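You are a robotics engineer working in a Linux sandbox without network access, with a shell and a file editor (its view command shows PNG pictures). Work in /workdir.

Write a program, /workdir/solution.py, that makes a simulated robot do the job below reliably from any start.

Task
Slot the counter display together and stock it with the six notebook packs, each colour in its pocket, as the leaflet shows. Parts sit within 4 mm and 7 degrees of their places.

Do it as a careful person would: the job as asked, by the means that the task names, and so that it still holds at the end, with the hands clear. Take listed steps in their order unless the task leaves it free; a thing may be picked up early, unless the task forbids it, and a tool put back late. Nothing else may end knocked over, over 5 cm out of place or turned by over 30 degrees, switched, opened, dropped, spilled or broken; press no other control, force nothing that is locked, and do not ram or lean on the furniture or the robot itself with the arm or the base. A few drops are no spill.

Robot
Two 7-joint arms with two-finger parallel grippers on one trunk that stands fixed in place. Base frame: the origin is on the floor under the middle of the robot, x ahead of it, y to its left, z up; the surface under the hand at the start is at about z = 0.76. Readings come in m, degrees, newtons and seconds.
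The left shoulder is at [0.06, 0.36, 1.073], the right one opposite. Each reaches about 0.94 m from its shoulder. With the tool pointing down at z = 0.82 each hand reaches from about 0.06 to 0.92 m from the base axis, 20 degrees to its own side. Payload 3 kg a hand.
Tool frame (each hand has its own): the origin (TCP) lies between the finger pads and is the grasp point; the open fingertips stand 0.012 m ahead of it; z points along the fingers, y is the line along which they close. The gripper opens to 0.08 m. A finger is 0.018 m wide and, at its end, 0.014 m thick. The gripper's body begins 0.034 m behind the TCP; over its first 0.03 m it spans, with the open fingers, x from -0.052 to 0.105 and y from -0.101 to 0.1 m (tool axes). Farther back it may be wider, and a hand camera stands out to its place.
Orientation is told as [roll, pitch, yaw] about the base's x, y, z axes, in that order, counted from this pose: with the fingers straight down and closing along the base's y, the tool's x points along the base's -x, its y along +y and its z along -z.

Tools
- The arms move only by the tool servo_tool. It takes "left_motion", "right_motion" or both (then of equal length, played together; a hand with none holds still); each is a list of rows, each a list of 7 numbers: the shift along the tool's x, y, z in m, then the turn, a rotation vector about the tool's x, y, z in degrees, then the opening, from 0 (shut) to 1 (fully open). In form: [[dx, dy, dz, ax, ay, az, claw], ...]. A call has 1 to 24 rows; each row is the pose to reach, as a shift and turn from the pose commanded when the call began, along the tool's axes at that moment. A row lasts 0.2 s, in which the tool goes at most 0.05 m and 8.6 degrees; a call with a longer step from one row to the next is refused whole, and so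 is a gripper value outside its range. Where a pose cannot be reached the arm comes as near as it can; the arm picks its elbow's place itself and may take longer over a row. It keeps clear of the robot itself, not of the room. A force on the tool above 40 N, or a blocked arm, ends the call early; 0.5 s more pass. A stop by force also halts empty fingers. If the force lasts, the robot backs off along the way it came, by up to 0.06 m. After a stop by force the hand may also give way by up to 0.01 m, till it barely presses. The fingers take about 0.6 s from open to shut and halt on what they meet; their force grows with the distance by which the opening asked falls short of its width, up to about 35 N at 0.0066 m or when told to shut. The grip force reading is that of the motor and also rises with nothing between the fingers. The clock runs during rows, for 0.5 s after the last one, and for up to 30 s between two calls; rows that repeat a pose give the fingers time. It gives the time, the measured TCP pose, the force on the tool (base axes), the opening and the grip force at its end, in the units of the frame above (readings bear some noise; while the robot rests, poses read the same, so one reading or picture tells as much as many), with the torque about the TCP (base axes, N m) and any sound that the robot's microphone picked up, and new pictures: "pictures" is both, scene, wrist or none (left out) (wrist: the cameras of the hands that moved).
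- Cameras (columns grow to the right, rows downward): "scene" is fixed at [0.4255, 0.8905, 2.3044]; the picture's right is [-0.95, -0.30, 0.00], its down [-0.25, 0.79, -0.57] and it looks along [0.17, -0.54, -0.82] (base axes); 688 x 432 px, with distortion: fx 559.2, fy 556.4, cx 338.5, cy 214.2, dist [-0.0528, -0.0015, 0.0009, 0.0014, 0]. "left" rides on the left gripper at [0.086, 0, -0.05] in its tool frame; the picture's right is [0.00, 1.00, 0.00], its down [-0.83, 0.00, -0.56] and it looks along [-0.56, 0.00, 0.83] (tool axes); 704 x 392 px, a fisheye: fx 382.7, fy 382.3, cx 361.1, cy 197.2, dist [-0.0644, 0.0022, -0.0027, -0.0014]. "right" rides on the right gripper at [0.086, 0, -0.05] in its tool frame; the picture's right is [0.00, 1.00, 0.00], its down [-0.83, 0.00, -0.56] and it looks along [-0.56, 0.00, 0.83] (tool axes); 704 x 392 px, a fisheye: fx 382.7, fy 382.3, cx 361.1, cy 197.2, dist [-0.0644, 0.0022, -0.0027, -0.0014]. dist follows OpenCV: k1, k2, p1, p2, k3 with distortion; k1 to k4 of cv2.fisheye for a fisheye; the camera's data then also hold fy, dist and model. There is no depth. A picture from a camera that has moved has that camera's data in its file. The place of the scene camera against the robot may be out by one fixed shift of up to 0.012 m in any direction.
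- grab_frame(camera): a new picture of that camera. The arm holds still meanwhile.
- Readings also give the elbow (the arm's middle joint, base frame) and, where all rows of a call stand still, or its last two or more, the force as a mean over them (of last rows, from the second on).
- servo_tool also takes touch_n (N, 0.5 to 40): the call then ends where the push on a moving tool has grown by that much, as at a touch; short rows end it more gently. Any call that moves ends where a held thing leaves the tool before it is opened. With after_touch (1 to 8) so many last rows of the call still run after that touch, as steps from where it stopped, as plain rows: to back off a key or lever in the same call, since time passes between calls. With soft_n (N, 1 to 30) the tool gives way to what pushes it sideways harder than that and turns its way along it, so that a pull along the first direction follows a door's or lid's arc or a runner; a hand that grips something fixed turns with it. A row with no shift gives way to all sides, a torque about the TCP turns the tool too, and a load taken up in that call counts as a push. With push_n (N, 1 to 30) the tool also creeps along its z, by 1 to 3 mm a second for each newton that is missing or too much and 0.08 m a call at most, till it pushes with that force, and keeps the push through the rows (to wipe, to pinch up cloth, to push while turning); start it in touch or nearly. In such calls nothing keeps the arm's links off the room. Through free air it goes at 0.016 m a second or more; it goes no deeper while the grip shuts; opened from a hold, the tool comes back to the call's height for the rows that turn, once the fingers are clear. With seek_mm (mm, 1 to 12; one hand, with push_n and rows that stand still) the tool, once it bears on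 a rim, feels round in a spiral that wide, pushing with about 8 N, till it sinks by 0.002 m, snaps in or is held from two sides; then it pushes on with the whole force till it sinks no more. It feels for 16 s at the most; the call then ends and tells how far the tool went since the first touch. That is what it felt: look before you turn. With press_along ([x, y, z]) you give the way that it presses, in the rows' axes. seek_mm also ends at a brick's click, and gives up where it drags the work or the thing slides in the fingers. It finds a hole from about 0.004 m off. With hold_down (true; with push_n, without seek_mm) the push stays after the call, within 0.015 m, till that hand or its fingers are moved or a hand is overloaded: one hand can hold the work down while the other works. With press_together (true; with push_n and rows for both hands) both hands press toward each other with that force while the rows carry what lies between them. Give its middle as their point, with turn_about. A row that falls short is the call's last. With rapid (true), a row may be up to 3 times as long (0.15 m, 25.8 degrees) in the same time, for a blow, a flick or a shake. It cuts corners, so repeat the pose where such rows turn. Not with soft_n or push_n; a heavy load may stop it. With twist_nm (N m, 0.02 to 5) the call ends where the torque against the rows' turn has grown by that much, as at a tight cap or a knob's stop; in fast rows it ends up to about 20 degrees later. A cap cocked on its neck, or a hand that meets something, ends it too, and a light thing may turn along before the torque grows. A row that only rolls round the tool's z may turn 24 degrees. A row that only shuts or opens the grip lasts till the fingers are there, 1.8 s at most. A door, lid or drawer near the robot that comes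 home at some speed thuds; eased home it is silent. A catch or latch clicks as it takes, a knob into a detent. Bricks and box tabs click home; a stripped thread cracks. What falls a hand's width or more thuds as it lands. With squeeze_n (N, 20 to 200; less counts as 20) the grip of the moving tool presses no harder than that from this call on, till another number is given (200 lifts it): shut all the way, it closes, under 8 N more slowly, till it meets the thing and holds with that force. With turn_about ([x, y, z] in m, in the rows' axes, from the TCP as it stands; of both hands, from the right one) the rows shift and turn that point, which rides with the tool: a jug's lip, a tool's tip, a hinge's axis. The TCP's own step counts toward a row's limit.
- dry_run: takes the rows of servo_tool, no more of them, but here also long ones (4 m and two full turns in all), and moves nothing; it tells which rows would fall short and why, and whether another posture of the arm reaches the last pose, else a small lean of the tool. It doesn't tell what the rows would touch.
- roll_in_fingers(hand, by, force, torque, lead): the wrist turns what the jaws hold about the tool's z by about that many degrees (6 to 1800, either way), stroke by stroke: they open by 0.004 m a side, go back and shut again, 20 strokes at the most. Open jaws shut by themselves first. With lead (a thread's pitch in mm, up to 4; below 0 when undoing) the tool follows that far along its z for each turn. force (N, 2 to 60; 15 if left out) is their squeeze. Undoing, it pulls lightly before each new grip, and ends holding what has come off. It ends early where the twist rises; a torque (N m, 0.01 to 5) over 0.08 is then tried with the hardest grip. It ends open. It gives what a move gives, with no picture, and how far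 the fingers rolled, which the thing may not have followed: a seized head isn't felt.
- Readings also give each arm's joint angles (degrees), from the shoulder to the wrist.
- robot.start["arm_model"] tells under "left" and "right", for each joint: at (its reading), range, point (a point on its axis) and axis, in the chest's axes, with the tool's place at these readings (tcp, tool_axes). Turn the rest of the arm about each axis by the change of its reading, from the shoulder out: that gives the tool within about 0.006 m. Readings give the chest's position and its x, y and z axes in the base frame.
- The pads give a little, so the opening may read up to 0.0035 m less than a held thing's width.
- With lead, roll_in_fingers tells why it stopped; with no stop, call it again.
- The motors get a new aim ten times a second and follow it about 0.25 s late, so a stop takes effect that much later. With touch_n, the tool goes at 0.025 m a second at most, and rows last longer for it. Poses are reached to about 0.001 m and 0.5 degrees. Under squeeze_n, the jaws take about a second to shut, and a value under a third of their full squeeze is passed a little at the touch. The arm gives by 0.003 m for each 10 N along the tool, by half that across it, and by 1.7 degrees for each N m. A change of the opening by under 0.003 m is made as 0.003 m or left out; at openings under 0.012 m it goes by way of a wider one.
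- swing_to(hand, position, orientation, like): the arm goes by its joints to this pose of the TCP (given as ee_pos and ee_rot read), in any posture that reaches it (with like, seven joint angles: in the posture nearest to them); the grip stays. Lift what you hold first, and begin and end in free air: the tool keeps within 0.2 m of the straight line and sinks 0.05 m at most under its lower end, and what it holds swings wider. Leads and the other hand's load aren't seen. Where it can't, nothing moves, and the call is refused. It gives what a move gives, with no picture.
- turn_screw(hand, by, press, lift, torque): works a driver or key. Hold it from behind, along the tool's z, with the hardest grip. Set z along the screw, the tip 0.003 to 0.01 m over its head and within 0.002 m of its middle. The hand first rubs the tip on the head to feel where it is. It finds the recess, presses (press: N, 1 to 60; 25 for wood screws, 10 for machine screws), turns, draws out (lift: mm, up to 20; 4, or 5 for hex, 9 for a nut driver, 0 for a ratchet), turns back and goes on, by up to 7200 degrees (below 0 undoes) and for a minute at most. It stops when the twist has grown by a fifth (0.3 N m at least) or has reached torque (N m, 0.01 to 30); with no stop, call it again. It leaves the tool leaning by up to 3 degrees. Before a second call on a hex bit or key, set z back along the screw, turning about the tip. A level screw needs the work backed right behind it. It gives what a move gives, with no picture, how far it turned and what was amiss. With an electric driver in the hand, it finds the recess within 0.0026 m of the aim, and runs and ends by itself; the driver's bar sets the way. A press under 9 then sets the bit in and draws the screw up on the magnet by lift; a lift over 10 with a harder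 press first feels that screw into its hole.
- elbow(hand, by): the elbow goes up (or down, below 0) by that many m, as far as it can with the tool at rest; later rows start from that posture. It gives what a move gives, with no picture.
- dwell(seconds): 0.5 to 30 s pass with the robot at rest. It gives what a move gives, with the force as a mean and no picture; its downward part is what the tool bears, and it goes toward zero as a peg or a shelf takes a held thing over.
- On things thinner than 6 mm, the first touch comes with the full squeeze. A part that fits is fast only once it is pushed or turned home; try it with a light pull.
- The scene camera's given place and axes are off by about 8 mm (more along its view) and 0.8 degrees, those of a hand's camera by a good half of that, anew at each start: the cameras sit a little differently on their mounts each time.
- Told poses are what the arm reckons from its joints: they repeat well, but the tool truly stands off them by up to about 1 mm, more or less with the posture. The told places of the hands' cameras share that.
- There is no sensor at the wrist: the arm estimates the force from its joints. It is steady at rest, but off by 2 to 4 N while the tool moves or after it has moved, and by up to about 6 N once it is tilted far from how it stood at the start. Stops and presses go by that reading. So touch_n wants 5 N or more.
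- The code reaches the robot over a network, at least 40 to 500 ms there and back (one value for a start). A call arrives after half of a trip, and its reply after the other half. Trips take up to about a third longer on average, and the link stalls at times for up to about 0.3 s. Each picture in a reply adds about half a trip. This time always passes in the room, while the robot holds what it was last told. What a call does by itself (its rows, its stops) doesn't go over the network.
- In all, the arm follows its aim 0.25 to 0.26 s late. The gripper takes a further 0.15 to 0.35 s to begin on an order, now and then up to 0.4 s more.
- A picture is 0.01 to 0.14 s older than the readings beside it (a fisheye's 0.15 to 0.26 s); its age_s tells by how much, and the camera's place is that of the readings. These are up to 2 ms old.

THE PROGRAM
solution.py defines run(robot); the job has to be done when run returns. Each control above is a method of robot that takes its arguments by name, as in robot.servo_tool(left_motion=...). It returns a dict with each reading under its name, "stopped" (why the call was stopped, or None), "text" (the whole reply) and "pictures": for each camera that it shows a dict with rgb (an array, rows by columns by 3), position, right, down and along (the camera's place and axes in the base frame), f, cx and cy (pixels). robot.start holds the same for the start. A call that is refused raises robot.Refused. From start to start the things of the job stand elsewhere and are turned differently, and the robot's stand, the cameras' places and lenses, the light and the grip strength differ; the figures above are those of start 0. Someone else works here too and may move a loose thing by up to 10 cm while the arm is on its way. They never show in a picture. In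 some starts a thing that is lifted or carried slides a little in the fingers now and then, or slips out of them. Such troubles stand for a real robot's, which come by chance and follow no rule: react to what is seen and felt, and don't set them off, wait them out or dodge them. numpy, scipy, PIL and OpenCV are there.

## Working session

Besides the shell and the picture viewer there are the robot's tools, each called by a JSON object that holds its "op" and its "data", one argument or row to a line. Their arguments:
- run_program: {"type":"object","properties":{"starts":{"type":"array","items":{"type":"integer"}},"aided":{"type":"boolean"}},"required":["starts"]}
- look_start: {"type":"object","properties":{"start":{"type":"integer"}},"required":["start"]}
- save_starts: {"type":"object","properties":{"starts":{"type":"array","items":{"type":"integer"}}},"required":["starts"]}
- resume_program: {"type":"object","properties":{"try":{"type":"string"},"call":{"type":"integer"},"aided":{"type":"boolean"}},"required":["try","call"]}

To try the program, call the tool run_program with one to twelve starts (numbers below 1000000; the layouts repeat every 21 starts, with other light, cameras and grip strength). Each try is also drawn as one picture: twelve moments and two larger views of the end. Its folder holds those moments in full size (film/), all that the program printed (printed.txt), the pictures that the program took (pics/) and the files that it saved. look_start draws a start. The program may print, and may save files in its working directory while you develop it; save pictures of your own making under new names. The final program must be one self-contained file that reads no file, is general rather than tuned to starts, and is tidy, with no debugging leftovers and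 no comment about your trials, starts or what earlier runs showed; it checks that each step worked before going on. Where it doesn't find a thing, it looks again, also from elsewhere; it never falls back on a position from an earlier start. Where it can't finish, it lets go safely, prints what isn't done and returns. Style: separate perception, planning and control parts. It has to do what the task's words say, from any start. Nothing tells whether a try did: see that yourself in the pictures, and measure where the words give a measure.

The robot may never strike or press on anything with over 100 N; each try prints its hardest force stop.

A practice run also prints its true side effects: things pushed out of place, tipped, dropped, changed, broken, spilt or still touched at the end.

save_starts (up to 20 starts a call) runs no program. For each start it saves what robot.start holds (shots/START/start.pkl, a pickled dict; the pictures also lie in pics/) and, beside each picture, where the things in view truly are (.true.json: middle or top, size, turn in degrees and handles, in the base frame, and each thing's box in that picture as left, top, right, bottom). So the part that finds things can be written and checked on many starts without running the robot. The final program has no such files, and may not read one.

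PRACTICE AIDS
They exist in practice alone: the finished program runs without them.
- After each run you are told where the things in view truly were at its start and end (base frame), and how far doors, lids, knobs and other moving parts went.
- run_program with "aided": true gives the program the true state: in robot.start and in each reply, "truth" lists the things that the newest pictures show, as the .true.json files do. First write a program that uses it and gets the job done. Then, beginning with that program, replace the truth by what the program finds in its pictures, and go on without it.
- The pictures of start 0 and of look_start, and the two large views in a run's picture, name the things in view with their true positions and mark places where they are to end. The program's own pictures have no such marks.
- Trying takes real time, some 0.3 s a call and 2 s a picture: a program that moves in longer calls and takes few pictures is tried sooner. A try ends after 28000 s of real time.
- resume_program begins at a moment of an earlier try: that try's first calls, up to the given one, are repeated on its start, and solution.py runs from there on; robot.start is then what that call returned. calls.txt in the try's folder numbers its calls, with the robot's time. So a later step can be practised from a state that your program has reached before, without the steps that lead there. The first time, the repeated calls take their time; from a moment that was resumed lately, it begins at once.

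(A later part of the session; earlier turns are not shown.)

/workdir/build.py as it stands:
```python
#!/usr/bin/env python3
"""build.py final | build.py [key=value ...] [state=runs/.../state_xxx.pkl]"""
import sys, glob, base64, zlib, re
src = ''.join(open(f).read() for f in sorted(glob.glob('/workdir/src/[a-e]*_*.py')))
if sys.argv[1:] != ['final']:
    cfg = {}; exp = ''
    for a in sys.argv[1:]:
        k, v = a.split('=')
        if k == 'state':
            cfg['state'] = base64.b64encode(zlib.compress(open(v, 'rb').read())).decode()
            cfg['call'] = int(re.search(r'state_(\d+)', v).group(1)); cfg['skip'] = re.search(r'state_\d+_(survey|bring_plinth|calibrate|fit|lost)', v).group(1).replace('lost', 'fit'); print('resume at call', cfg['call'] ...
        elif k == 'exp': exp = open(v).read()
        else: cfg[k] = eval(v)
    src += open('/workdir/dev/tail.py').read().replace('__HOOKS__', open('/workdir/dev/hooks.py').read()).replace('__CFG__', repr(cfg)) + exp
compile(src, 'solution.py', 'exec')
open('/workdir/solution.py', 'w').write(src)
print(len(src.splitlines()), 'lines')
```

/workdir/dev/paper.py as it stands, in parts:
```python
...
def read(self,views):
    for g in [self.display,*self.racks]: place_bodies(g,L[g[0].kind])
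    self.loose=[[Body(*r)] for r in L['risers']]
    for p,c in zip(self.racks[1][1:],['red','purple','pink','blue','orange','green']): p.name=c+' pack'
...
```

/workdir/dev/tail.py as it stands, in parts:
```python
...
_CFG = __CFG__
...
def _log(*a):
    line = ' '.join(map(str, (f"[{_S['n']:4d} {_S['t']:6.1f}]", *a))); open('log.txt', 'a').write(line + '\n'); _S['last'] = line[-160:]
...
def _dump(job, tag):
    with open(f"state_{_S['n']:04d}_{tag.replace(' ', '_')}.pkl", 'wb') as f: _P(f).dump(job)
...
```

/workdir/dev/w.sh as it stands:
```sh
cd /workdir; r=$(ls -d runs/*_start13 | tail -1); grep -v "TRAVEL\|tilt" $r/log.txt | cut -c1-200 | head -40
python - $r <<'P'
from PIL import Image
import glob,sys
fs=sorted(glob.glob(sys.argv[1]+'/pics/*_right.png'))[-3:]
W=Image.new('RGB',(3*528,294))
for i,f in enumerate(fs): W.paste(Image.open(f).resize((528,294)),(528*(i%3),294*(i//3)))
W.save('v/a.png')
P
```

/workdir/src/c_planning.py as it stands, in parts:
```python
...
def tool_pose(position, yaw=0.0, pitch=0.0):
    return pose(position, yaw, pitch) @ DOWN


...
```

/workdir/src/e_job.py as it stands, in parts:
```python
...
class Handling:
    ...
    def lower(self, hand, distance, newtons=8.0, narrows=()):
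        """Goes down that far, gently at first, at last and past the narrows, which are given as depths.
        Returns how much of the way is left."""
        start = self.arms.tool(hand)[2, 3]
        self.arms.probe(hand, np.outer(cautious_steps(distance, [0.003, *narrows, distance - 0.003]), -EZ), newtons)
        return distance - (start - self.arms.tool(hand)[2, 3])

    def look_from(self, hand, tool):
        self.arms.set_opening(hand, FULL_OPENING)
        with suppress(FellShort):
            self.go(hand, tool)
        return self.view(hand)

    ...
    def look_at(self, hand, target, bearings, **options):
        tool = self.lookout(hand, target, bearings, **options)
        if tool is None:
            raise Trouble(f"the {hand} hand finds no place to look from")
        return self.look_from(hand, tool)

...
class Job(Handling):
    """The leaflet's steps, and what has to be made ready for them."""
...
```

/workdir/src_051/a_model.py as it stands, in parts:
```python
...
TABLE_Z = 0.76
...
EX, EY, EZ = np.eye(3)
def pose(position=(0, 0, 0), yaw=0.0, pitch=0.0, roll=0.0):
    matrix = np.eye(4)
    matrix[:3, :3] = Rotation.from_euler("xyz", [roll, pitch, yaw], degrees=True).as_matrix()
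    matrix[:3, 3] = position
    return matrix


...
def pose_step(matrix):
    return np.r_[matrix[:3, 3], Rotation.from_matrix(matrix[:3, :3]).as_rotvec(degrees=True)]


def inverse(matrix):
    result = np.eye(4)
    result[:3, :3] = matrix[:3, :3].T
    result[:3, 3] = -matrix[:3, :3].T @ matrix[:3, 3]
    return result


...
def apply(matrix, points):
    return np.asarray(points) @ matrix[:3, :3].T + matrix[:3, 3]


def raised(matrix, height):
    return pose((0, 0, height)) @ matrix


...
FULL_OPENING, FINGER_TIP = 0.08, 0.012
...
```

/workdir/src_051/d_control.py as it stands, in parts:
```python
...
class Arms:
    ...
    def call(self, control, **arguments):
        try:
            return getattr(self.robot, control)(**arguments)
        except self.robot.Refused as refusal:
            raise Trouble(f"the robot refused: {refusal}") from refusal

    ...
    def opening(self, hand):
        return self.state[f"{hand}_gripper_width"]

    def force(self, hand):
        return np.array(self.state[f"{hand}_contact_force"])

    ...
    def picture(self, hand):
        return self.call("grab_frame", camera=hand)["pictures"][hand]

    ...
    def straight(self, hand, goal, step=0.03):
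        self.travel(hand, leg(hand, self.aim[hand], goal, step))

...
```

{"op": "resume_program", "data": {
  "try": "042_start13",
  "call": 42,
  "aided": true
}}

```text
start 13: the program ran to its end; ended at 145 s after 29 calls; force stops 0; side effects: none; picture: runs/057_start13/film.png
truly, at the start (base frame, m): display plinth middle [0.747, 0.031, 0.773], turned -91.0 degrees; stepped side panel middle [0.753, 0.398, 0.842], turned -87.0 degrees; stepped side panel middle [0.793, 0.4, 0.842], turned -87.0 degrees; stepped side panel middle [0.832, 0.402, 0.842], turned -87.0 degrees; price board middle [0.593, 0.38, 0.788], turned -87.0 degrees; low cross board middle [0.673, 0.385, 0.803], turned -87.0 degrees; high cross board middle [0.713, 0.387, 0.818], turned -87.0 degrees; tall cross board middle [0.873, 0.395, 0.833], turned -87.0 degrees; low riser middle [0.566, 0.045, 0.775], turned 84.0 degrees; low riser middle [0.511, 0.157, 0.775], turned 20.0 degrees; tall riser middle [0.54, -0.163, 0.79], turned -40.0 degrees; tall riser middle [0.474, 0.071, 0.79], turned 14.0 degrees; blue notebook pack middle [0.724, -0.351, 0.839], turned -81.0 degrees; orange notebook pack middle [0.764, -0.214, 0.839], turned -81.0 degrees; red notebook pack middle [0.645, -0.232, 0.839], turned -81.0 degrees; green notebook pack middle [0.783, -0.342, 0.839], turned -81.0 degrees
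truly, at the end (base frame, m): display plinth middle [0.747, 0.031, 0.773], turned -91.0 degrees; stepped side panel middle [0.753, 0.398, 0.842], turned -87.0 degrees; stepped side panel middle [0.793, 0.4, 0.842], turned -87.0 degrees; stepped side panel middle [0.832, 0.402, 0.842], turned -87.0 degrees; price board middle [0.593, 0.38, 0.788], turned -87.0 degrees; low cross board middle [0.673, 0.385, 0.803], turned -87.0 degrees; high cross board middle [0.713, 0.387, 0.818], turned -87.0 degrees; tall cross board middle [0.873, 0.395, 0.833], turned -87.0 degrees; low riser middle [0.566, 0.045, 0.775], turned 84.0 degrees; low riser middle [0.511, 0.157, 0.775], turned 20.0 degrees; tall riser middle [0.54, -0.163, 0.79], turned -40.0 degrees; tall riser middle [0.474, 0.071, 0.79], turned 14.0 degrees; blue notebook pack middle [0.724, -0.351, 0.839], turned -81.0 degrees; orange notebook pack middle [0.764, -0.214, 0.839], turned -81.0 degrees; red notebook pack middle [0.474, -0.381, 0.775], turned -45.0 degrees; green notebook pack middle [0.783, -0.342, 0.839], turned -81.0 degrees
[  71  144.6] DEV STOP
```

```bash
bash /workdir/dev/w.sh
```

```text
[  42  104.2] yaws [90, -90] [np.float64(0.0065), np.float64(0.0065)]
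[  47  118.6]    . servo_tool {'touch_n': 6} STOP row 18 (right hand): touch r [ 0.5053 -0.4121  0.7921] F[2.6, 0.6, 2.7] w0.0796
[  47  118.6]   lower 34.0 left 5.5
[  47  118.6] dz 0.00013332710867475228
[  48  120.0]    F [ 2.3 -1.1 -1.3] w 0.0798 grip 0.7 lag [-0.3 -0.5 -0.4]
[  50  121.4]    F [-1.4 -4.  11.5] w 0.08 grip 1.5 lag [-0.2 -0.5  4.3]
[  52  123.4]    F [ 6.3 -1.9  9.9] w 0.0798 grip 0.1 lag [ 2.6 -0.2  4.8]
[  54  125.3]    F [ 1.  -3.8 15.4] w 0.075 grip 5.9 lag [0.7 0.3 5.9]
[  56  127.2]    F [ 4.5 -1.8  7.3] w 0.074 grip 0.6 lag [ 1.5 -0.1  4.4]
[  58  129.1]    F [ 2.2 -1.5  2.7] w 0.071 grip 0.7 lag [ 0.8 -0.4  3.1]
[  60  131.0]    F [ 3.2 -2.  -0.4] w 0.0708 grip 0.1 lag [-0.1 -0.5  0.1]
[  62  132.6]    F [ 1.3 -0.3 -5.1] w 0.0676 grip 0.1 lag [-0.  -0.4 -0.8]
[  71  144.6] DEV STOP
[  71  144.6] end; cpu 0
```

View /workdir/v/a.png

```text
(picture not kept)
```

```bash
cd /workdir && cat > dev/x_flip.py <<'E'

def _work(s):
    t, arms = s.table, s.arms
    part = t.lost.pop(); t.loose.append([part]); part.pose = pose((0.5432, -0.3468, 0.775), -45.18, 0, 90)
    hand = 'right'
    a, L, th = _CFG.get('a', 0.008), 0.1, 0.03
    out = _CFG.get('side', 1) * part.pose[:3, 0] * np.sign(part.pose[0, 0])
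    F = pose((part.middle - out * 0.05) * (1, 1, 0) + TABLE_Z * EZ, np.degrees(np.arctan2(out[1], out[0])))
    def tool(theta, w=0.08, dx=0.0, dz=0.0, roll=None, yaw=90):
        hook = apply(pose((dx, 0, dz)) @ pose(pitch=-theta), (L, 0, a))
        roll = np.degrees(np.arcsin((th - a) / w)) - theta if roll is None else roll
        return F @ pose(hook, pitch=roll) @ tool_pose((-w / 2, 0, FINGER_TIP), yaw)
    s.look_from(hand, tool(0, dx=0.005, dz=0.035))
    if _CFG.get('watch'): s.look_at('left', part.middle, (60, 45, 75), distances=(0.36, 0.4, 0.45, 0.5), slants=((35, 12), (45, 0)))
    s.lower(hand, 0.04, 6)
    dz = (arms.tool(hand) - tool(0))[2, 3]; _log('dz', dz)
    f0 = arms.force(hand)
    def rows(poses, ws):
        motion = [[*pose_step(inverse(arms.aim[hand]) @ p).tolist(), w / 0.08] for p, w in zip(poses, ws)]
        arms.state = arms.call('servo_tool', **{hand + '_motion': motion}); arms.claw[hand] = ws[-1] / 0.08
        arms.aim[hand] = arms.tool(hand) if arms.state['stopped'] else poses[-1]
        _log('   F', ((arms.force(hand) - f0) @ F[:3, :3]).round(1), 'w', arms.opening(hand), 'grip', arms.state[hand + '_gripper_force'], 'lag', ((arms.tool(hand) - poses[-1])[:3, 3] @ F[:3, :3] * 1e3).round(1), arms.state['stopped'], arms.state.get('sound'))
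        arms.picture(hand)
    press, slide, rate, step, lead = (_CFG.get(k, v) for k, v in dict(press=0.004, slide=0.0005, rate=3.0, step=0.00305, lead=1.25).items())
    rows([tool(0, dx=d, dz=dz + 0.001) for d in (0.002, 0, -0.002, -0.003)], [0.08] * 4)
    n, closing = _CFG.get('n', 24), _CFG.get('closing', 15)
    poses, ws = [], []
    for i in range(1, n + 1):
        w = lambda i: 0.08 - step * np.clip(i, 0, closing)
        k = max(0, i - 2)
        theta = min(88, rate * k + 2 * max(0, k - closing + 1))
        roll = None if i - lead <= closing else np.degrees(np.arcsin((th - a) / w(closing))) - rate * (closing + lead - 2)
        poses.append(tool(theta, w(i - lead), -0.003 - slide * i, dz - press * np.interp(theta, (40, 70), (1, 0.5)), roll)); ws.append(w(i))
    _log('theta', theta, 'roll', roll)
    rows(poses, ws)
    arms.straight(hand, raised(arms.aim[hand], 0.04), 0.01); arms.picture(hand)
    _dump(s, 'lost')
    raise _Done
Job.work = _work
E
sed -i 's/\[-9:\]/[-3:]/; s/(3\*528,3\*294)/(3*528,294)/' dev/w.sh
python build.py goon=1 state=runs/042_start13/state_0042_lost.pkl exp=dev/x_flip.py n=12
```

```text
resume at call 42
3168 lines
```

{"op": "resume_program", "data": {
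  "try": "042_start13",
  "call": 42,
  "aided": true
}}

```text
start 13: the program ran to its end; ended at 133 s after 16 calls; force stops 1, the hardest at 40 N; side effects: none; picture: runs/058_start13/film.png
truly, at the start (base frame, m): display plinth middle [0.747, 0.031, 0.773], turned -91.0 degrees; stepped side panel middle [0.753, 0.398, 0.842], turned -87.0 degrees; stepped side panel middle [0.793, 0.4, 0.842], turned -87.0 degrees; stepped side panel middle [0.832, 0.402, 0.842], turned -87.0 degrees; price board middle [0.593, 0.38, 0.788], turned -87.0 degrees; low cross board middle [0.673, 0.385, 0.803], turned -87.0 degrees; high cross board middle [0.713, 0.387, 0.818], turned -87.0 degrees; tall cross board middle [0.873, 0.395, 0.833], turned -87.0 degrees; low riser middle [0.566, 0.045, 0.775], turned 84.0 degrees; low riser middle [0.511, 0.157, 0.775], turned 20.0 degrees; tall riser middle [0.54, -0.163, 0.79], turned -40.0 degrees; tall riser middle [0.474, 0.071, 0.79], turned 14.0 degrees; blue notebook pack middle [0.724, -0.351, 0.839], turned -81.0 degrees; orange notebook pack middle [0.764, -0.214, 0.839], turned -81.0 degrees; red notebook pack middle [0.645, -0.232, 0.839], turned -81.0 degrees; green notebook pack middle [0.783, -0.342, 0.839], turned -81.0 degrees
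truly, at the end (base frame, m): display plinth middle [0.747, 0.031, 0.773], turned -91.0 degrees; stepped side panel middle [0.753, 0.398, 0.842], turned -87.0 degrees; stepped side panel middle [0.793, 0.4, 0.842], turned -87.0 degrees; stepped side panel middle [0.832, 0.402, 0.842], turned -87.0 degrees; price board middle [0.593, 0.38, 0.788], turned -87.0 degrees; low cross board middle [0.673, 0.385, 0.803], turned -87.0 degrees; high cross board middle [0.713, 0.387, 0.818], turned -87.0 degrees; tall cross board middle [0.873, 0.395, 0.833], turned -87.0 degrees; low riser middle [0.566, 0.045, 0.775], turned 84.0 degrees; low riser middle [0.511, 0.157, 0.775], turned 20.0 degrees; tall riser middle [0.54, -0.163, 0.79], turned -40.0 degrees; tall riser middle [0.474, 0.071, 0.79], turned 14.0 degrees; blue notebook pack middle [0.724, -0.351, 0.839], turned -81.0 degrees; orange notebook pack middle [0.764, -0.214, 0.839], turned -81.0 degrees; red notebook pack middle [0.476, -0.384, 0.775], turned -45.0 degrees; green notebook pack middle [0.783, -0.342, 0.839], turned -81.0 degrees
[  58  133.1] DEV STOP
```

```bash
bash /workdir/dev/w.sh
```

```text
[  46  118.0]    . servo_tool {'touch_n': 6} STOP row 19 (right hand): touch r [ 0.5059 -0.4129  0.7908] F[2.5, 0.6, 1.1] w0.0796
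[  46  118.0]   lower 40.0 left 4.7
[  46  118.0] dz 0.0002626692861822377
[  47  119.5]    F [ 0.  -1.6 -1.5] w 0.0798 grip 0.2 lag [-0.6 -0.1  0.4] None None
[  48  119.5] theta 30.0 roll None
[  49  120.9]    . servo_tool {} STOP row 2 (right hand): the force on the tool passed its limit a r [ 0.4992 -0.4075  0.7915] F[1.7, 1.6, 2.2] w0.0738
[  49  120.9]    F [-1.3  0.1  1.1] w 0.0738 grip 0.4 lag [ 12.5  -0.5 -32.8] stopped in row 2 (right hand): the force on the tool passed its limit at 40 N (the readings are from after the stop); the 
[  58  133.1] DEV STOP
[  58  133.1] end; cpu 0
```

View /workdir/v/a.png

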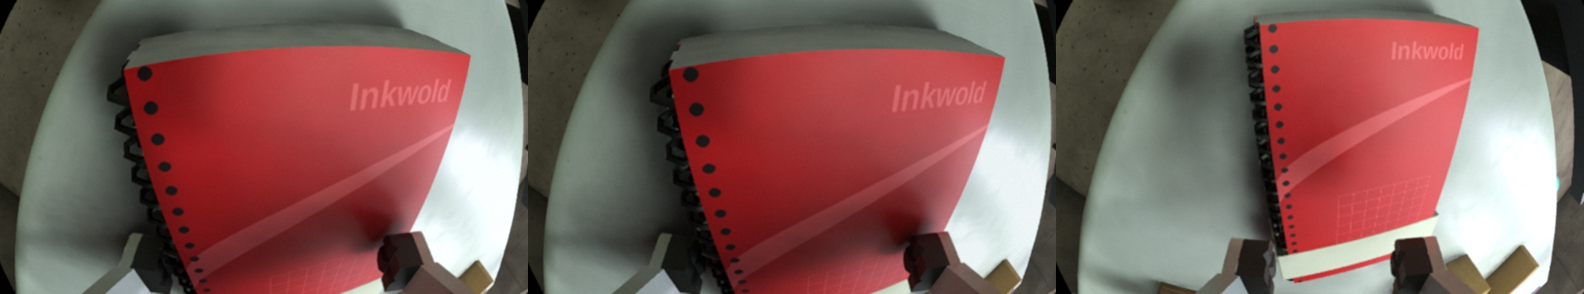

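```bash
cd /workdir && python - <<'E'
s=open('dev/x_flip.py').read()
s=s.replace("rows([tool(0, dx=d, dz=dz + 0.001) for d in (0.002, 0, -0.002, -0.003)], [0.08] * 4)","rows([tool(0, dx=d, dz=dz + 0.001) for d in (0.002, 0, -0.002, -0.003)] + [tool(0, dx=-0.003, dz=dz - press * k) for k in (0, 0.3, 0.6, 0.8, 1)], [0.08] * 9)")
s=s.replace("k = max(0, i - 2)","k = max(0, i - 1.5)").replace("lead - 2)","lead - 1.5)")
open('dev/x_flip.py','w').write(s)
E
python build.py goon=1 state=runs/042_start13/state_0042_lost.pkl exp=dev/x_flip.py n=12 press=0.003
```

```text
resume at call 42
3168 lines
```

{"op": "resume_program", "data": {
  "try": "042_start13",
  "call": 42,
  "aided": true
}}

```text
start 13: the program ran to its end; ended at 137 s after 16 calls; force stops 0; side effects: none; picture: runs/059_start13/film.png
truly, at the start (base frame, m): display plinth middle [0.747, 0.031, 0.773], turned -91.0 degrees; stepped side panel middle [0.753, 0.398, 0.842], turned -87.0 degrees; stepped side panel middle [0.793, 0.4, 0.842], turned -87.0 degrees; stepped side panel middle [0.832, 0.402, 0.842], turned -87.0 degrees; price board middle [0.593, 0.38, 0.788], turned -87.0 degrees; low cross board middle [0.673, 0.385, 0.803], turned -87.0 degrees; high cross board middle [0.713, 0.387, 0.818], turned -87.0 degrees; tall cross board middle [0.873, 0.395, 0.833], turned -87.0 degrees; low riser middle [0.566, 0.045, 0.775], turned 84.0 degrees; low riser middle [0.511, 0.157, 0.775], turned 20.0 degrees; tall riser middle [0.54, -0.163, 0.79], turned -40.0 degrees; tall riser middle [0.474, 0.071, 0.79], turned 14.0 degrees; blue notebook pack middle [0.724, -0.351, 0.839], turned -81.0 degrees; orange notebook pack middle [0.764, -0.214, 0.839], turned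 -81.0 degrees; red notebook pack middle [0.645, -0.232, 0.839], turned -81.0 degrees; green notebook pack middle [0.783, -0.342, 0.839], turned -81.0 degrees
truly, at the end (base frame, m): display plinth middle [0.747, 0.031, 0.773], turned -91.0 degrees; stepped side panel middle [0.753, 0.398, 0.842], turned -87.0 degrees; stepped side panel middle [0.793, 0.4, 0.842], turned -87.0 degrees; stepped side panel middle [0.832, 0.402, 0.842], turned -87.0 degrees; price board middle [0.593, 0.38, 0.788], turned -87.0 degrees; low cross board middle [0.673, 0.385, 0.803], turned -87.0 degrees; high cross board middle [0.713, 0.387, 0.818], turned -87.0 degrees; tall cross board middle [0.873, 0.395, 0.833], turned -87.0 degrees; low riser middle [0.566, 0.045, 0.775], turned 84.0 degrees; low riser middle [0.511, 0.157, 0.775], turned 20.0 degrees; tall riser middle [0.54, -0.163, 0.79], turned -40.0 degrees; tall riser middle [0.474, 0.071, 0.79], turned 14.0 degrees; blue notebook pack middle [0.724, -0.351, 0.839], turned -81.0 degrees; orange notebook pack middle [0.764, -0.214, 0.839], turned -81.0 degrees; red notebook pack middle [0.48, -0.388, 0.775], turned -45.0 degrees; green notebook pack middle [0.783, -0.342, 0.839], turned -81.0 degrees
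[  58  136.7] DEV STOP
```

```bash
bash /workdir/dev/w.sh
```

```text
[  46  118.0]    . servo_tool {'touch_n': 6} STOP row 19 (right hand): touch r [ 0.5059 -0.4129  0.7908] F[2.5, 0.6, 1.1] w0.0796
[  46  118.0]   lower 40.0 left 4.7
[  46  118.0] dz 0.0002626692861822377
[  47  120.5]    F [-1.3 -2.4  7. ] w 0.08 grip 1.1 lag [-0.4 -0.1  2.6] None None
[  48  120.5] theta 31.5 roll None
[  49  124.0]    F [ 1.7 -0.7 -1.4] w 0.0434 grip 0.0 lag [ 0.1 -0.2 -0.2] None None
[  58  136.7] DEV STOP
[  58  136.7] end; cpu 0
```

View /workdir/v/a.png

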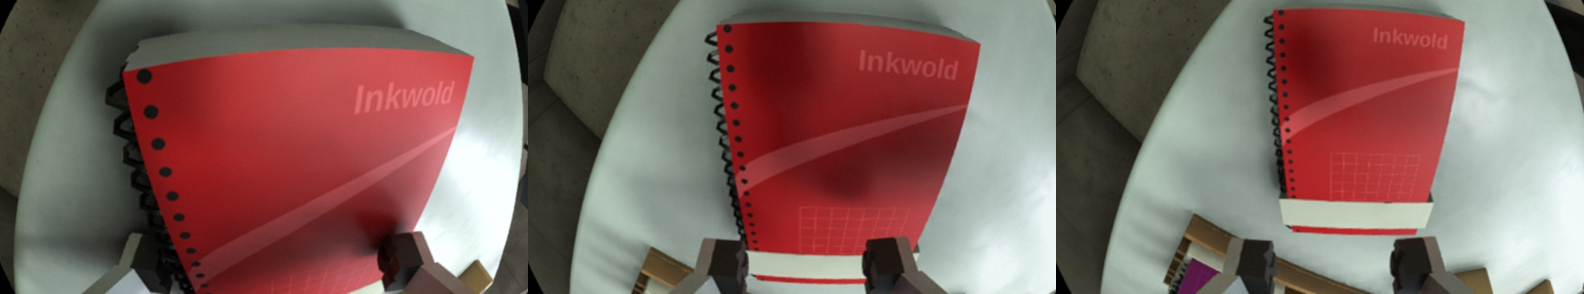

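```bash
cd /workdir && python build.py goon=1 state=runs/042_start13/state_0042_lost.pkl exp=dev/x_flip.py n=6 press=0.005 rate=2
```

```text
resume at call 42
3168 lines
```

{"op": "resume_program", "data": {
  "try": "042_start13",
  "call": 42,
  "aided": true
}}

```text
start 13: the program ran to its end; ended at 135 s after 16 calls; force stops 1, the hardest at 40 N; side effects: none; picture: runs/060_start13/film.png
truly, at the start (base frame, m): display plinth middle [0.747, 0.031, 0.773], turned -91.0 degrees; stepped side panel middle [0.753, 0.398, 0.842], turned -87.0 degrees; stepped side panel middle [0.793, 0.4, 0.842], turned -87.0 degrees; stepped side panel middle [0.832, 0.402, 0.842], turned -87.0 degrees; price board middle [0.593, 0.38, 0.788], turned -87.0 degrees; low cross board middle [0.673, 0.385, 0.803], turned -87.0 degrees; high cross board middle [0.713, 0.387, 0.818], turned -87.0 degrees; tall cross board middle [0.873, 0.395, 0.833], turned -87.0 degrees; low riser middle [0.566, 0.045, 0.775], turned 84.0 degrees; low riser middle [0.511, 0.157, 0.775], turned 20.0 degrees; tall riser middle [0.54, -0.163, 0.79], turned -40.0 degrees; tall riser middle [0.474, 0.071, 0.79], turned 14.0 degrees; blue notebook pack middle [0.724, -0.351, 0.839], turned -81.0 degrees; orange notebook pack middle [0.764, -0.214, 0.839], turned -81.0 degrees; red notebook pack middle [0.645, -0.232, 0.839], turned -81.0 degrees; green notebook pack middle [0.783, -0.342, 0.839], turned -81.0 degrees
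truly, at the end (base frame, m): display plinth middle [0.747, 0.031, 0.773], turned -91.0 degrees; stepped side panel middle [0.753, 0.398, 0.842], turned -87.0 degrees; stepped side panel middle [0.793, 0.4, 0.842], turned -87.0 degrees; stepped side panel middle [0.832, 0.402, 0.842], turned -87.0 degrees; price board middle [0.593, 0.38, 0.788], turned -87.0 degrees; low cross board middle [0.673, 0.385, 0.803], turned -87.0 degrees; high cross board middle [0.713, 0.387, 0.818], turned -87.0 degrees; tall cross board middle [0.873, 0.395, 0.833], turned -87.0 degrees; low riser middle [0.566, 0.045, 0.775], turned 84.0 degrees; low riser middle [0.511, 0.157, 0.775], turned 20.0 degrees; tall riser middle [0.54, -0.163, 0.79], turned -40.0 degrees; tall riser middle [0.474, 0.071, 0.79], turned 14.0 degrees; blue notebook pack middle [0.724, -0.351, 0.839], turned -81.0 degrees; orange notebook pack middle [0.764, -0.214, 0.839], turned -81.0 degrees; red notebook pack middle [0.484, -0.392, 0.775], turned -46.0 degrees; green notebook pack middle [0.783, -0.342, 0.839], turned -81.0 degrees
[  58  134.5] DEV STOP
```

```bash
bash /workdir/dev/w.sh
```

```text
[  46  118.0]    . servo_tool {'touch_n': 6} STOP row 19 (right hand): touch r [ 0.5059 -0.4129  0.7908] F[2.5, 0.6, 1.1] w0.0796
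[  46  118.0]   lower 40.0 left 4.7
[  46  118.0] dz 0.0002626692861822377
[  47  120.5]    F [-2.7 -3.7 12.4] w 0.08 grip 1.1 lag [-0.2 -0.1  4.3] None None
[  48  120.5] theta 9.0 roll None
[  49  122.3]    . servo_tool {} STOP row 4 (right hand): the force on the tool passed its limit a r [ 0.5009 -0.4077  0.7926] F[2.3, 1.0, 1.1] w0.0686
[  49  122.3]    F [-0.4  0.1  0. ] w 0.0686 grip 1.5 lag [ 1.8  0.6 -4. ] stopped in row 4 (right hand): the force on the tool passed its limit at 40 N (the readings are from after the stop); the com
[  58  134.5] DEV STOP
[  58  134.5] end; cpu 0
```

View /workdir/v/a.png

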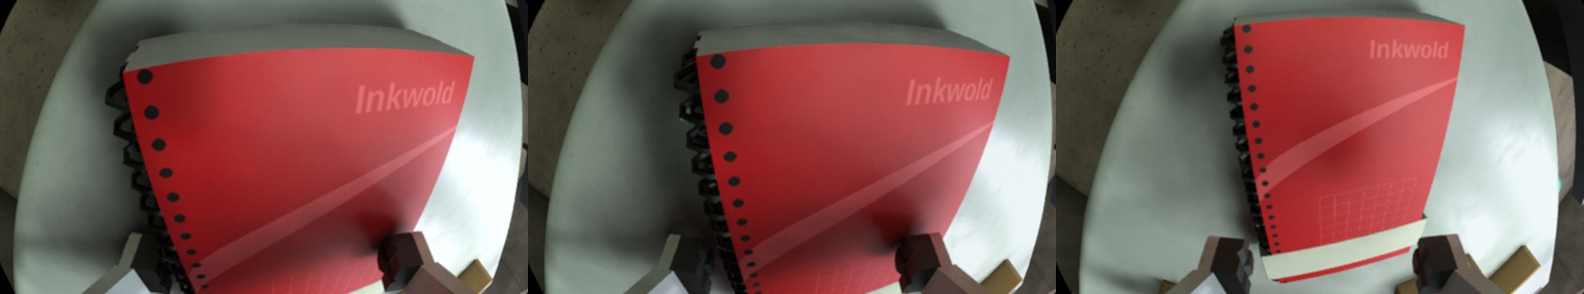

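```bash
cd /workdir && ls -la --time-style=full-iso dev/x_*.py | awk '{print $7,$9}'; for f in x_grip x_pinch x_turn x_roll3 x_down; do echo "=== $f"; cut -c1-200 dev/$f.py | head -42; done
```

```text
22:54:27.063843469 dev/x_board.py
13:18:00.230320464 dev/x_down.py
08:04:55.341422428 dev/x_drop.py
22:04:33.963441673 dev/x_flip.py
21:34:18.191613575 dev/x_grip.py
18:34:50.722758271 dev/x_pinch.py
22:06:14.911705206 dev/x_press.py
17:16:01.439003195 dev/x_roll.py
18:14:45.564496328 dev/x_roll2.py
17:32:18.003049881 dev/x_roll3.py
13:04:53.492504973 dev/x_turn.py
21:54:02.282830337 dev/x_wall.py
=== x_grip
def _stages(self):
    arms, table = self.arms, self.table
    def test(part, plan):
        g = plan_grasp(part, table.scene()); h = g.hand
        v = [self.look_from(h, within_reach(h, backed_off(part.pose @ g.grip, 0.065)))]
        self.locate(table.group_of(part), v)
        tool = part.pose @ g.grip
        arms.set_opening(h, gape_for(part)); arms.straight(h, tool, 0.012)
        for w, sq in plan:
            arms.claw[h] = w / 0.08
            arms.follow({h: [arms.aim[h]] * 3}, squeeze_n=sq)
            _log(part.name, w, sq, 'width', arms.opening(h), 'force', arms.state[h + '_gripper_force'], arms.force(h))
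        arms.straight(h, raised(tool, 0.01)); _log('lifted', arms.opening(h), arms.state[h + '_gripper_force'], arms.force(h)); self.view(h)
        arms.straight(h, tool)
        arms.set_opening(h, gape_for(part)); arms.straight(h, raised(tool, 0.06))
    r = [g[0] for g in table.loose]
    test(r[0], [(0, 20), (0, 20)])
    test(r[3], [(0.029, 20), (0.026, 20), (0.023, 20)])
    test(r[1], [(0, 20), (0, 20), (0, 22), (0, 24), (0, 26), (0, 28), (0, 30), (0, 33), (0, 200)])
    p = table.racks[1][1:]
    test(p[0], [(0, 20), (0, 20), (0, 24), (0, 28), (0, 32), (0, 200)])
    test(p[1], [(0, 20), (0, 20)])
    return []
Job.stages = _stages
=== x_pinch

def _work(s):
    t, arms = s.table, s.arms
    part = t.lost.pop(); t.loose.append([part]); part.pose = pose((0.5432, -0.3468, 0.775), -45.18, 0, 90)
    s.locate(part, [s.overlook(part)], 0.02)
    pinches, way, place = plan_raise(part, t.scene())
    pinches = {h: (raised(tool, -0.004), out) for h, (tool, out) in pinches.items()}
    def move(shifts, outward=0.0, **options):
        return arms.follow({hand: [pose(shift + outward * share * out) @ arms.aim[hand]
                                   for shift, share in zip(shifts, np.linspace(0, 1, len(shifts) + 1)[1:])]
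                            for hand, (_, out) in pinches.items()}, **options)
    s.hover({hand: pose(PINCH_GAP * out) @ tool for hand, (tool, out) in pinches.items()})
    move(np.linspace(-0.005, -0.05, 10)[:, None] * EZ, touch_n=10)
    move(np.zeros((16, 3)), -PINCH_GAP - 0.005, touch_n=8)
    move(np.zeros((2, 3)), -_CFG['squeeze'])
    back = unit(way[1] * (1, 1, 0)); r, h = 0.1 - PINCH_INSET, 0.015
    arc = [back * (r - r * np.cos(a) + h * np.sin(a)) + EZ * (r * np.sin(a) + h * np.cos(a) - h) for a in np.radians(np.linspace(0, 90, _CFG['rows'] + 1)[1:])]
    arms.follow({hand: [pose(shift) @ arms.aim[hand] for shift in arc + arc[-1:]] + [pose(arc[-1] + k * out) @ arms.aim[hand] for k in (0.004, 0.009, 0.015)] for hand, (_, out) in pinches.items()})
    for h in HANDS: arms.picture(h)
    move(np.outer((0.01, 0.03, 0.05), EZ))
    raise _Done
Job.work = _work
=== x_turn

def _work(self):
    a, t = self.arms, self.table
    a.aim = {h: a.tool(h) for h in HANDS}; a.claw = {h: 0.0 for h in HANDS}
    pl = t.display[0]; pl.pose = pose((0.4592, -0.045, 0.76), -127.92)
    paths, place = plan_turn(pl, pose((0.475, -0.05, 0.76), -90), t.racked)
    _log([_fmt(paths[h][0] @ DOWN) for h in HANDS], [_fmt(a.tool(h) @ DOWN) for h in HANDS])
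    for i in range(len(paths['left'])):
        r = a.follow({h: [paths[h][i]] for h in HANDS})
        _log(i, r and r[:90], *[f"{a.force(h)} {(a.tool(h) - paths[h][i])[:3, 3] * 1e3}" for h in HANDS])
    raise _Done()
Job.work = _work
=== x_roll3

def _work(s):
    t, arms = s.table, s.arms
    part = t.lost.pop(); t.loose.append([part]); part.pose = pose((0.5432, -0.3468, 0.775), -45.18, 0, 90)
    hand = 'right'
    def frame(side=1):
        up = part.pose[:3, 1] * np.sign(part.pose[2, 1]); out = side * part.pose[:3, 0]
        f = pose(part.middle * (1, 1, 0) + TABLE_Z * EZ); f[:3, :3] = np.transpose([out, np.cross(up, out), up]); return f
    def see(tag):
        b = part.pose
        arms.straight(hand, raised(arms.aim[hand], 0.06), 0.015)
        s.locate(part, [s.overlook(part)], 0.03)
        _log('RESULT', tag, _d(b, part.pose), _fmt(part.pose))
    def fy(f, pos, yaws=(0, 180)):
        return next(p for p in (f @ tool_pose(pos, y) for y in yaws) if reaches(hand, p))
    for test in _CFG['tests']:
        f = frame()
        if test in ('shut', 'open'):
            tool = fy(f, (0, 0 if test == 'shut' else -0.05, 0.03 + FINGER_TIP), (180, 0))
            s.look_from(hand, raised(tool, 0.05))
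            if test == 'shut': arms.set_opening(hand, 0)
            arms.straight(hand, raised(tool, 0.008)); s.lower(hand, 0.016, 6)
            p = raised(arms.tool(hand), -0.004)
            for k in range(3):
                arms.follow({hand: [pose(-f[:3, 0] * 0.007 * (k + j / 4)) @ p for j in range(1, 5)]}); _log('  F', arms.force(hand) @ f[:3, :3])
            see(test)
        if test == 'corner':
            sgn = np.sign(f[:3, 1] @ part.pose[:3, 2])
            tool = fy(f, (-0.05 + 0.02, sgn * (0.0735 - 0.02), 0.004 + FINGER_TIP), (-45 * sgn, 180 - 45 * sgn))
            s.look_from(hand, raised(tool, 0.06))
            arms.probe(hand, np.outer(cautious_steps(0.06, [0.033]), -EZ))
            arms.set_opening(hand, 0, 24); _log('  width', arms.opening(hand)); arms.picture(hand)
            arms.follow({hand: [raised(arms.aim[hand], 0.005 * k) for k in range(1, 7)]}); _log('  width', arms.opening(hand)); arms.picture(hand)
            arms.follow({hand: [raised(arms.aim[hand], -0.005 * k) for k in range(1, 6)]})
            arms.set_opening(hand, 0.08)
            see(test)
Job.work = _work
=== x_down

def _work(self):
    a, t = self.arms, self.table
    a.aim = {h: a.tool(h) for h in HANDS}; a.claw['right'] = 0.026 / 0.08
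    _log(_fmt(a.tool('right') @ DOWN), a.state['right_joint angles'], a.opening('right'))
    self.go('left', looking_pose(np.array([0.42, -0.33, 0.79]), -75, 0.36, 40))
    for i in range(12):
        r = a.follow({'right': [raised(a.aim['right'], -0.003)]})
        _log(i, r and r[:90], a.force('right'), _fmt(a.tool('right') @ DOWN), a.state['right_joint angles'], a.state['right_wrist_torque'])
        if i in (6, 9): a.picture('left'); a.picture('right')
    raise _Done()
Job.work = _work
```

```bash
cd /workdir && cat src/bc_table.py; cat dev/x_drop.py
```

```text
# ---- What the pictures have shown so far

GOOD_FIT = 0.5


def laid_flat(body, others):
    """The body's pose with a face flat on the table, if it is close to that or has nothing to lean on."""
    place, middle = come_to_rest(body.shape, body.pose), pose(body.shape.middle)
    distance, angle = gap_between(place @ middle, body.pose @ middle)
    return place if distance < 0.003 and angle < 4 or room_for(body, body.pose, others)[0] > 0.006 else None


def fit_leaning(views, rack, scene):
    """Fits a rack by its own edges, and then how each of its parts leans in it."""
    base, found = rack[0], rack[0].pose
    search(views, [base], scene, pose(base.middle), [0.006, 0.006, 0, 0, 0, 1], budget=1000)
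    refine(views, [base], scene, [on_table([base])], (2.5, 2))
    move_bodies(rack[1:], base.pose @ inverse(found))
    for part in rack[1:]:
        fits = []
        leaning = [stood_up(part.pose) @ pose(roll=share * MOST_LEAN[base.kind]) for share in (0, -0.5, 0.5, -1, 1)]
        for part.pose in (part.pose, *leaning):
            refine(views, [part], scene, [Freedom([part], [0.0005, 0.0002, 0, 0.5, 0, 0.2], part.pose)], (4, 2))
            fits.append((support(views, [part], scene) + 0.04 * (not fits), part.pose))
        part.pose = max(fits, key=lambda fit: fit[0])[1]


def fit_shifted(views, body, others):
    """A plain block that was moved along its edges still fits by halves where it was."""
    before, fit = body.pose, support(views, [body], others)
    if fit < 0.75:
        shifts = itertools.product((-0.06, 0, 0.06), repeat=2)
        hunt(views, [body], others, [pose((x, y, 0)) @ before for x, y in shifts], 0.03, 12)
        if support(views, [body], others) < max(fit + 0.12, 0.65) or room_for(body, body.pose, others)[0] < -0.003:
            body.pose = before


class Table:
    """What stands where. A group is a thing on the table, followed by the parts that it holds."""

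    def __init__(self):
        self.mounts = {hand: np.eye(4) for hand in HANDS}
        self.slack = 0.002              # how far off the cameras' places may be, even with the mounts
        self.display = loaded("plinth")
        self.racks = [loaded("board rack", BOARD_RACK), loaded("pack rack", PACK_RACK),
                      loaded("post stand", POST_STAND)]
        self.loose, self.lost = [], []

    @property
    def groups(self):
        return [self.display, *self.racks, *self.loose]

    @property
    def racked(self):
        return [body for rack in self.racks for body in rack]

    def scene(self, without=()):
        return [body for group in self.groups for body in group if body not in without]

    def group_of(self, body):
        return next(group for group in self.groups if body in group)

    def remove(self, body):
        self.group_of(body).remove(body)
        self.loose = [group for group in self.loose if group]

    def lose(self, part):
        if part in self.scene():
            self.remove(part)
        if part not in self.lost:
            self.lost.append(part)

    def read(self, views):
        """Finds the whole kit. Returns the name of something that it could not find, if any."""
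        scene = []
        for group in [self.display, *self.racks]:
            find(views, group, scene)
            scene += group
            if support(views, group, scene) < 0.7 * GOOD_FIT:
                return group[0].kind
        self.loose = []
        self.calibrate(views, self.groups)
        wanted = ["low riser", "tall riser"] * 2
        while wanted:
            riser = find_loose(views, set(wanted), self.scene())
            if riser is None:
                return wanted[0]
            wanted.remove(riser.kind)
            self.loose.append([riser])
        self.calibrate(views, self.groups)
        packs = self.racks[1][1:]
        for pack, colour in zip(packs, pack_colours(views, packs, self.scene())):
            pack.name = f"{colour} pack"
        return None

    def calibrate(self, views, groups):
        """Finds how each camera truly sits on its hand, from its views of things of known shape.
        Tells how well they fit."""
        bodies, mounts = [body for group in groups for body in group], {}
        for hand in HANDS:
            mounts[hand] = Freedom([view for view in views if view.hand == hand], [0.003, 0.003, 0.008] + [0.4] * 3)
            mounts[hand].moved = pose_step(self.mounts[hand])
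        for view in views:
            view.pose = view.told @ self.mounts[view.hand]
        refine(views, bodies, self.scene(), [*mounts.values(), *map(on_table, groups), *unsteady(views)],
               (18, 13, 9, 6, 4, 2.5, 2))
        self.mounts = {hand: step_pose(freedom.moved) for hand, freedom in mounts.items()}
        return support(views, bodies, self.scene())

    def confirm(self, views, group, span=0.012, held=()):
        """Looks for a group near where it was. Tells whether it is there."""
        flat = laid_flat(group[0], self.scene(without=group))
        scene, before = [*self.scene(), *held], [body.pose for body in group]
        if flat is not None:
            place_bodies(group, flat)
        search(views, group, scene, pose(group[0].middle), [span, span, 0, 0, 0, 300 * span], budget=1500)
        freedom = on_table(group) if flat is not None else Freedom(group, [0.003, 0.003, 0.001, 1, 1, 3], pose(group[0].middle))
        refine(views, group, scene, [freedom, *unsteady(views, self.slack, 200 * self.slack)])
        if group[0].kind in MOST_LEAN:
            fit_leaning(views, group, scene)
        if len(group) == 1 and flat is not None:
            fit_shifted(views, group[0], [body for body in scene if body is not group[0]])
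        if support(views, group, scene) >= GOOD_FIT:
            return True
        for body, place in zip(group, before):
            body.pose = place
        return False

    def track(self, views, group, start):
        """Looks for a group that was slid, all along its way from the start to where it should be."""
        end = group[0].pose
        distance, angle = gap_between(start, end)
        shares = np.linspace(0, 1, 2 + int(max(distance / 0.035, angle / 14)))
        hunt(views, group, self.scene(without=group), [blend(start, end, share) for share in shares], 0.025, 8)

    def find_again(self, views, group):
        """Looks far and wide for a rack or the display, when it is no longer where it was."""
        before, others = group[0].pose, self.scene(without=group)
        starts = [before @ pose((x, y, 0), yaw) for x, y, yaw in
                  itertools.product((-0.08, 0, 0.08), (-0.08, 0, 0.08), (-30, 0, 30))]
        for look in (lambda: hunt(views, group, others, starts, 0.04, 15), lambda: find(views, group, others)):
            look()
            if support(views, group, self.scene()) >= GOOD_FIT:
                return True
            place_bodies(group, before)
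        return False

    def find_lost(self, views, part, near):
        """Looks for a lost part in any pose, once the things round it are made sure of."""
        for group in self.groups:
            if np.linalg.norm((group[0].middle - near)[:2]) < 0.3:
                self.confirm(views, group, 0.006)
        if not find_fallen(views, part, self.scene(), near):
            return False
        part.snags, part.fallen = [], True
        self.lost.remove(part)
        self.loose.append([part])
        self.confirm(views, [part], 0.004)
        return True

    def measure_part(self, views, part, spread, spans, least=1.2 * GOOD_FIT):
        """Fits one part on its own, beside the group that it stands in."""
        before = part.pose
        fit = fit_near(views, part, [], self.scene(), before, spans, lambda: [Freedom([part], spread, part.pose)])
        if fit < least:
            part.pose = before
        return part.pose is not before

    def measure_racked(self, views, part):
        return self.measure_part(views, part, [0.001, 0.0007, 0, 0.5, 0, 0.5], (0.004, 0, 0, 0, 0, 0), 0.8 * GOOD_FIT)

    def measure_fitted(self, views, part):
        """A post has hardly any play in its hole, but enough to lean."""
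        if part.kind == "post":
            return self.measure_part(views, part, [0.0003, 0.0003, 0.0003, 1, 1, 0.5], (0, 0, 0, 3, 3, 0))
        return self.measure_part(views, part, [0.002, 0.001, 0.0005, 1, 0.5, 0.5], (0.003, 0.002, 0, 0, 0, 2))

    def measure_held(self, views, part, tool):
        """Fits a held part and the display at once; the first view is that of the holding hand.
        A post shows too little of its ends to tell how high it is held."""
        frame, ends = pose(tool[:3, 3]), part.kind != "post"
        frame[:3, :3] = Rotation.align_vectors([tool[:3, 1], EZ], [EY, EZ], [100, 1])[0].as_matrix()

        def freedoms():
            return [Freedom([part], [0.001 + 0.002 * ends, 0.0004, 0.003 * ends, 0.1, 3, 0.1], frame),
                    Freedom(self.display, [0.002, 0.002, 0.001, 0.15, 0.15, 0.5], self.display[0].pose),
                    *unsteady(views[1:], 0.001, 0.3)]

        return any(fit_near(views, part, self.display, [*self.scene(), part], frame,
                            scale * np.array([0.02 * ends, 0, 0.028 * ends, 0, 12, 0]), freedoms) >= 0.8 * GOOD_FIT
                   for scale in (1, 2.5))

    def measure_offered(self, views, part, tool):
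        """Fits a part that one hand offers to the other; it may have slid between the pads."""
        return any(fit_near(views, part, [], [*self.scene(), part], tool, scale * np.array([0.015, 0, 0.02, 0, 12, 0]),
                            lambda: [Freedom([part], [0.003, 0.001, 0.003, 1, 3, 1], tool), *unsteady(views[1:], 0.001, 0.3)])
                   >= 0.8 * GOOD_FIT for scale in (1, 2.5))

    def sits(self, part, place):
        """Whether the part is in that place on the plinth, with both its ends."""
        seat, ends = turned_like(part, self.display[0].pose @ place), part.shape.ends + part.shape.middle
        distance = np.linalg.norm(apply(seat, ends) - apply(part.pose, ends), axis=1).max()
        return distance < (0.008 if part.kind == "post" else 0.0045) and gap_between(seat, part.pose)[1] < 6

_rng = np.random.default_rng(_CFG.get('seed', 0))
_ins = Job.insert
def _drop_insert(s, hand, place):
    i = 20 - len(s.steps_left())
    if i in _CFG['drops']:
        _CFG['drops'].remove(i)
        hold = s.held[hand]; part = hold.part
        for _ in range(3000):
            p = pose((_rng.uniform(.45, .8), _rng.uniform(-.45, .5), TABLE_Z + _CFG.get('dropz', 0.07)), _rng.uniform(0, 360), _rng.uniform(-25, 25), _rng.choice([-1, 1]) * _rng.uniform(12, 30))
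            tool = p @ hold.grip
            if reaches(hand, tool) and room_for(part, raised(p, -0.07), s.table.scene(), 0.1)[0] > _CFG.get('droproom', 0.05) and clearance(s.movers(hand), tool, [TABLE, *s.table.scene()])[0] > 0.03: break
        s.go(hand, tool)
        _log('TESTDROP', part.name, _fmt(p))
        r = s.arms.robot
        r.servo_tool(**{hand + '_motion': [[0, 0, 0, 0, 0, 0, 1]] * 5})
        r.servo_tool(**{hand + '_motion': [[0, 0, -0.03 * k, 0, 0, 0, 1] for k in (1, 2)] + [[0, 0, -0.06, 0, 0, 0, s.arms.claw[hand]]] * 5})
        s.arms.state = r.servo_tool(**{hand + '_motion': [[0, 0, 0, 0, 0, 0, s.arms.claw[hand]]]})
        s.arms.aim[hand] = s.arms.tool(hand)
        s.arms.follow({hand: [s.arms.aim[hand]]})
    return _ins(s, hand, place)
Job.insert = _drop_insert
```

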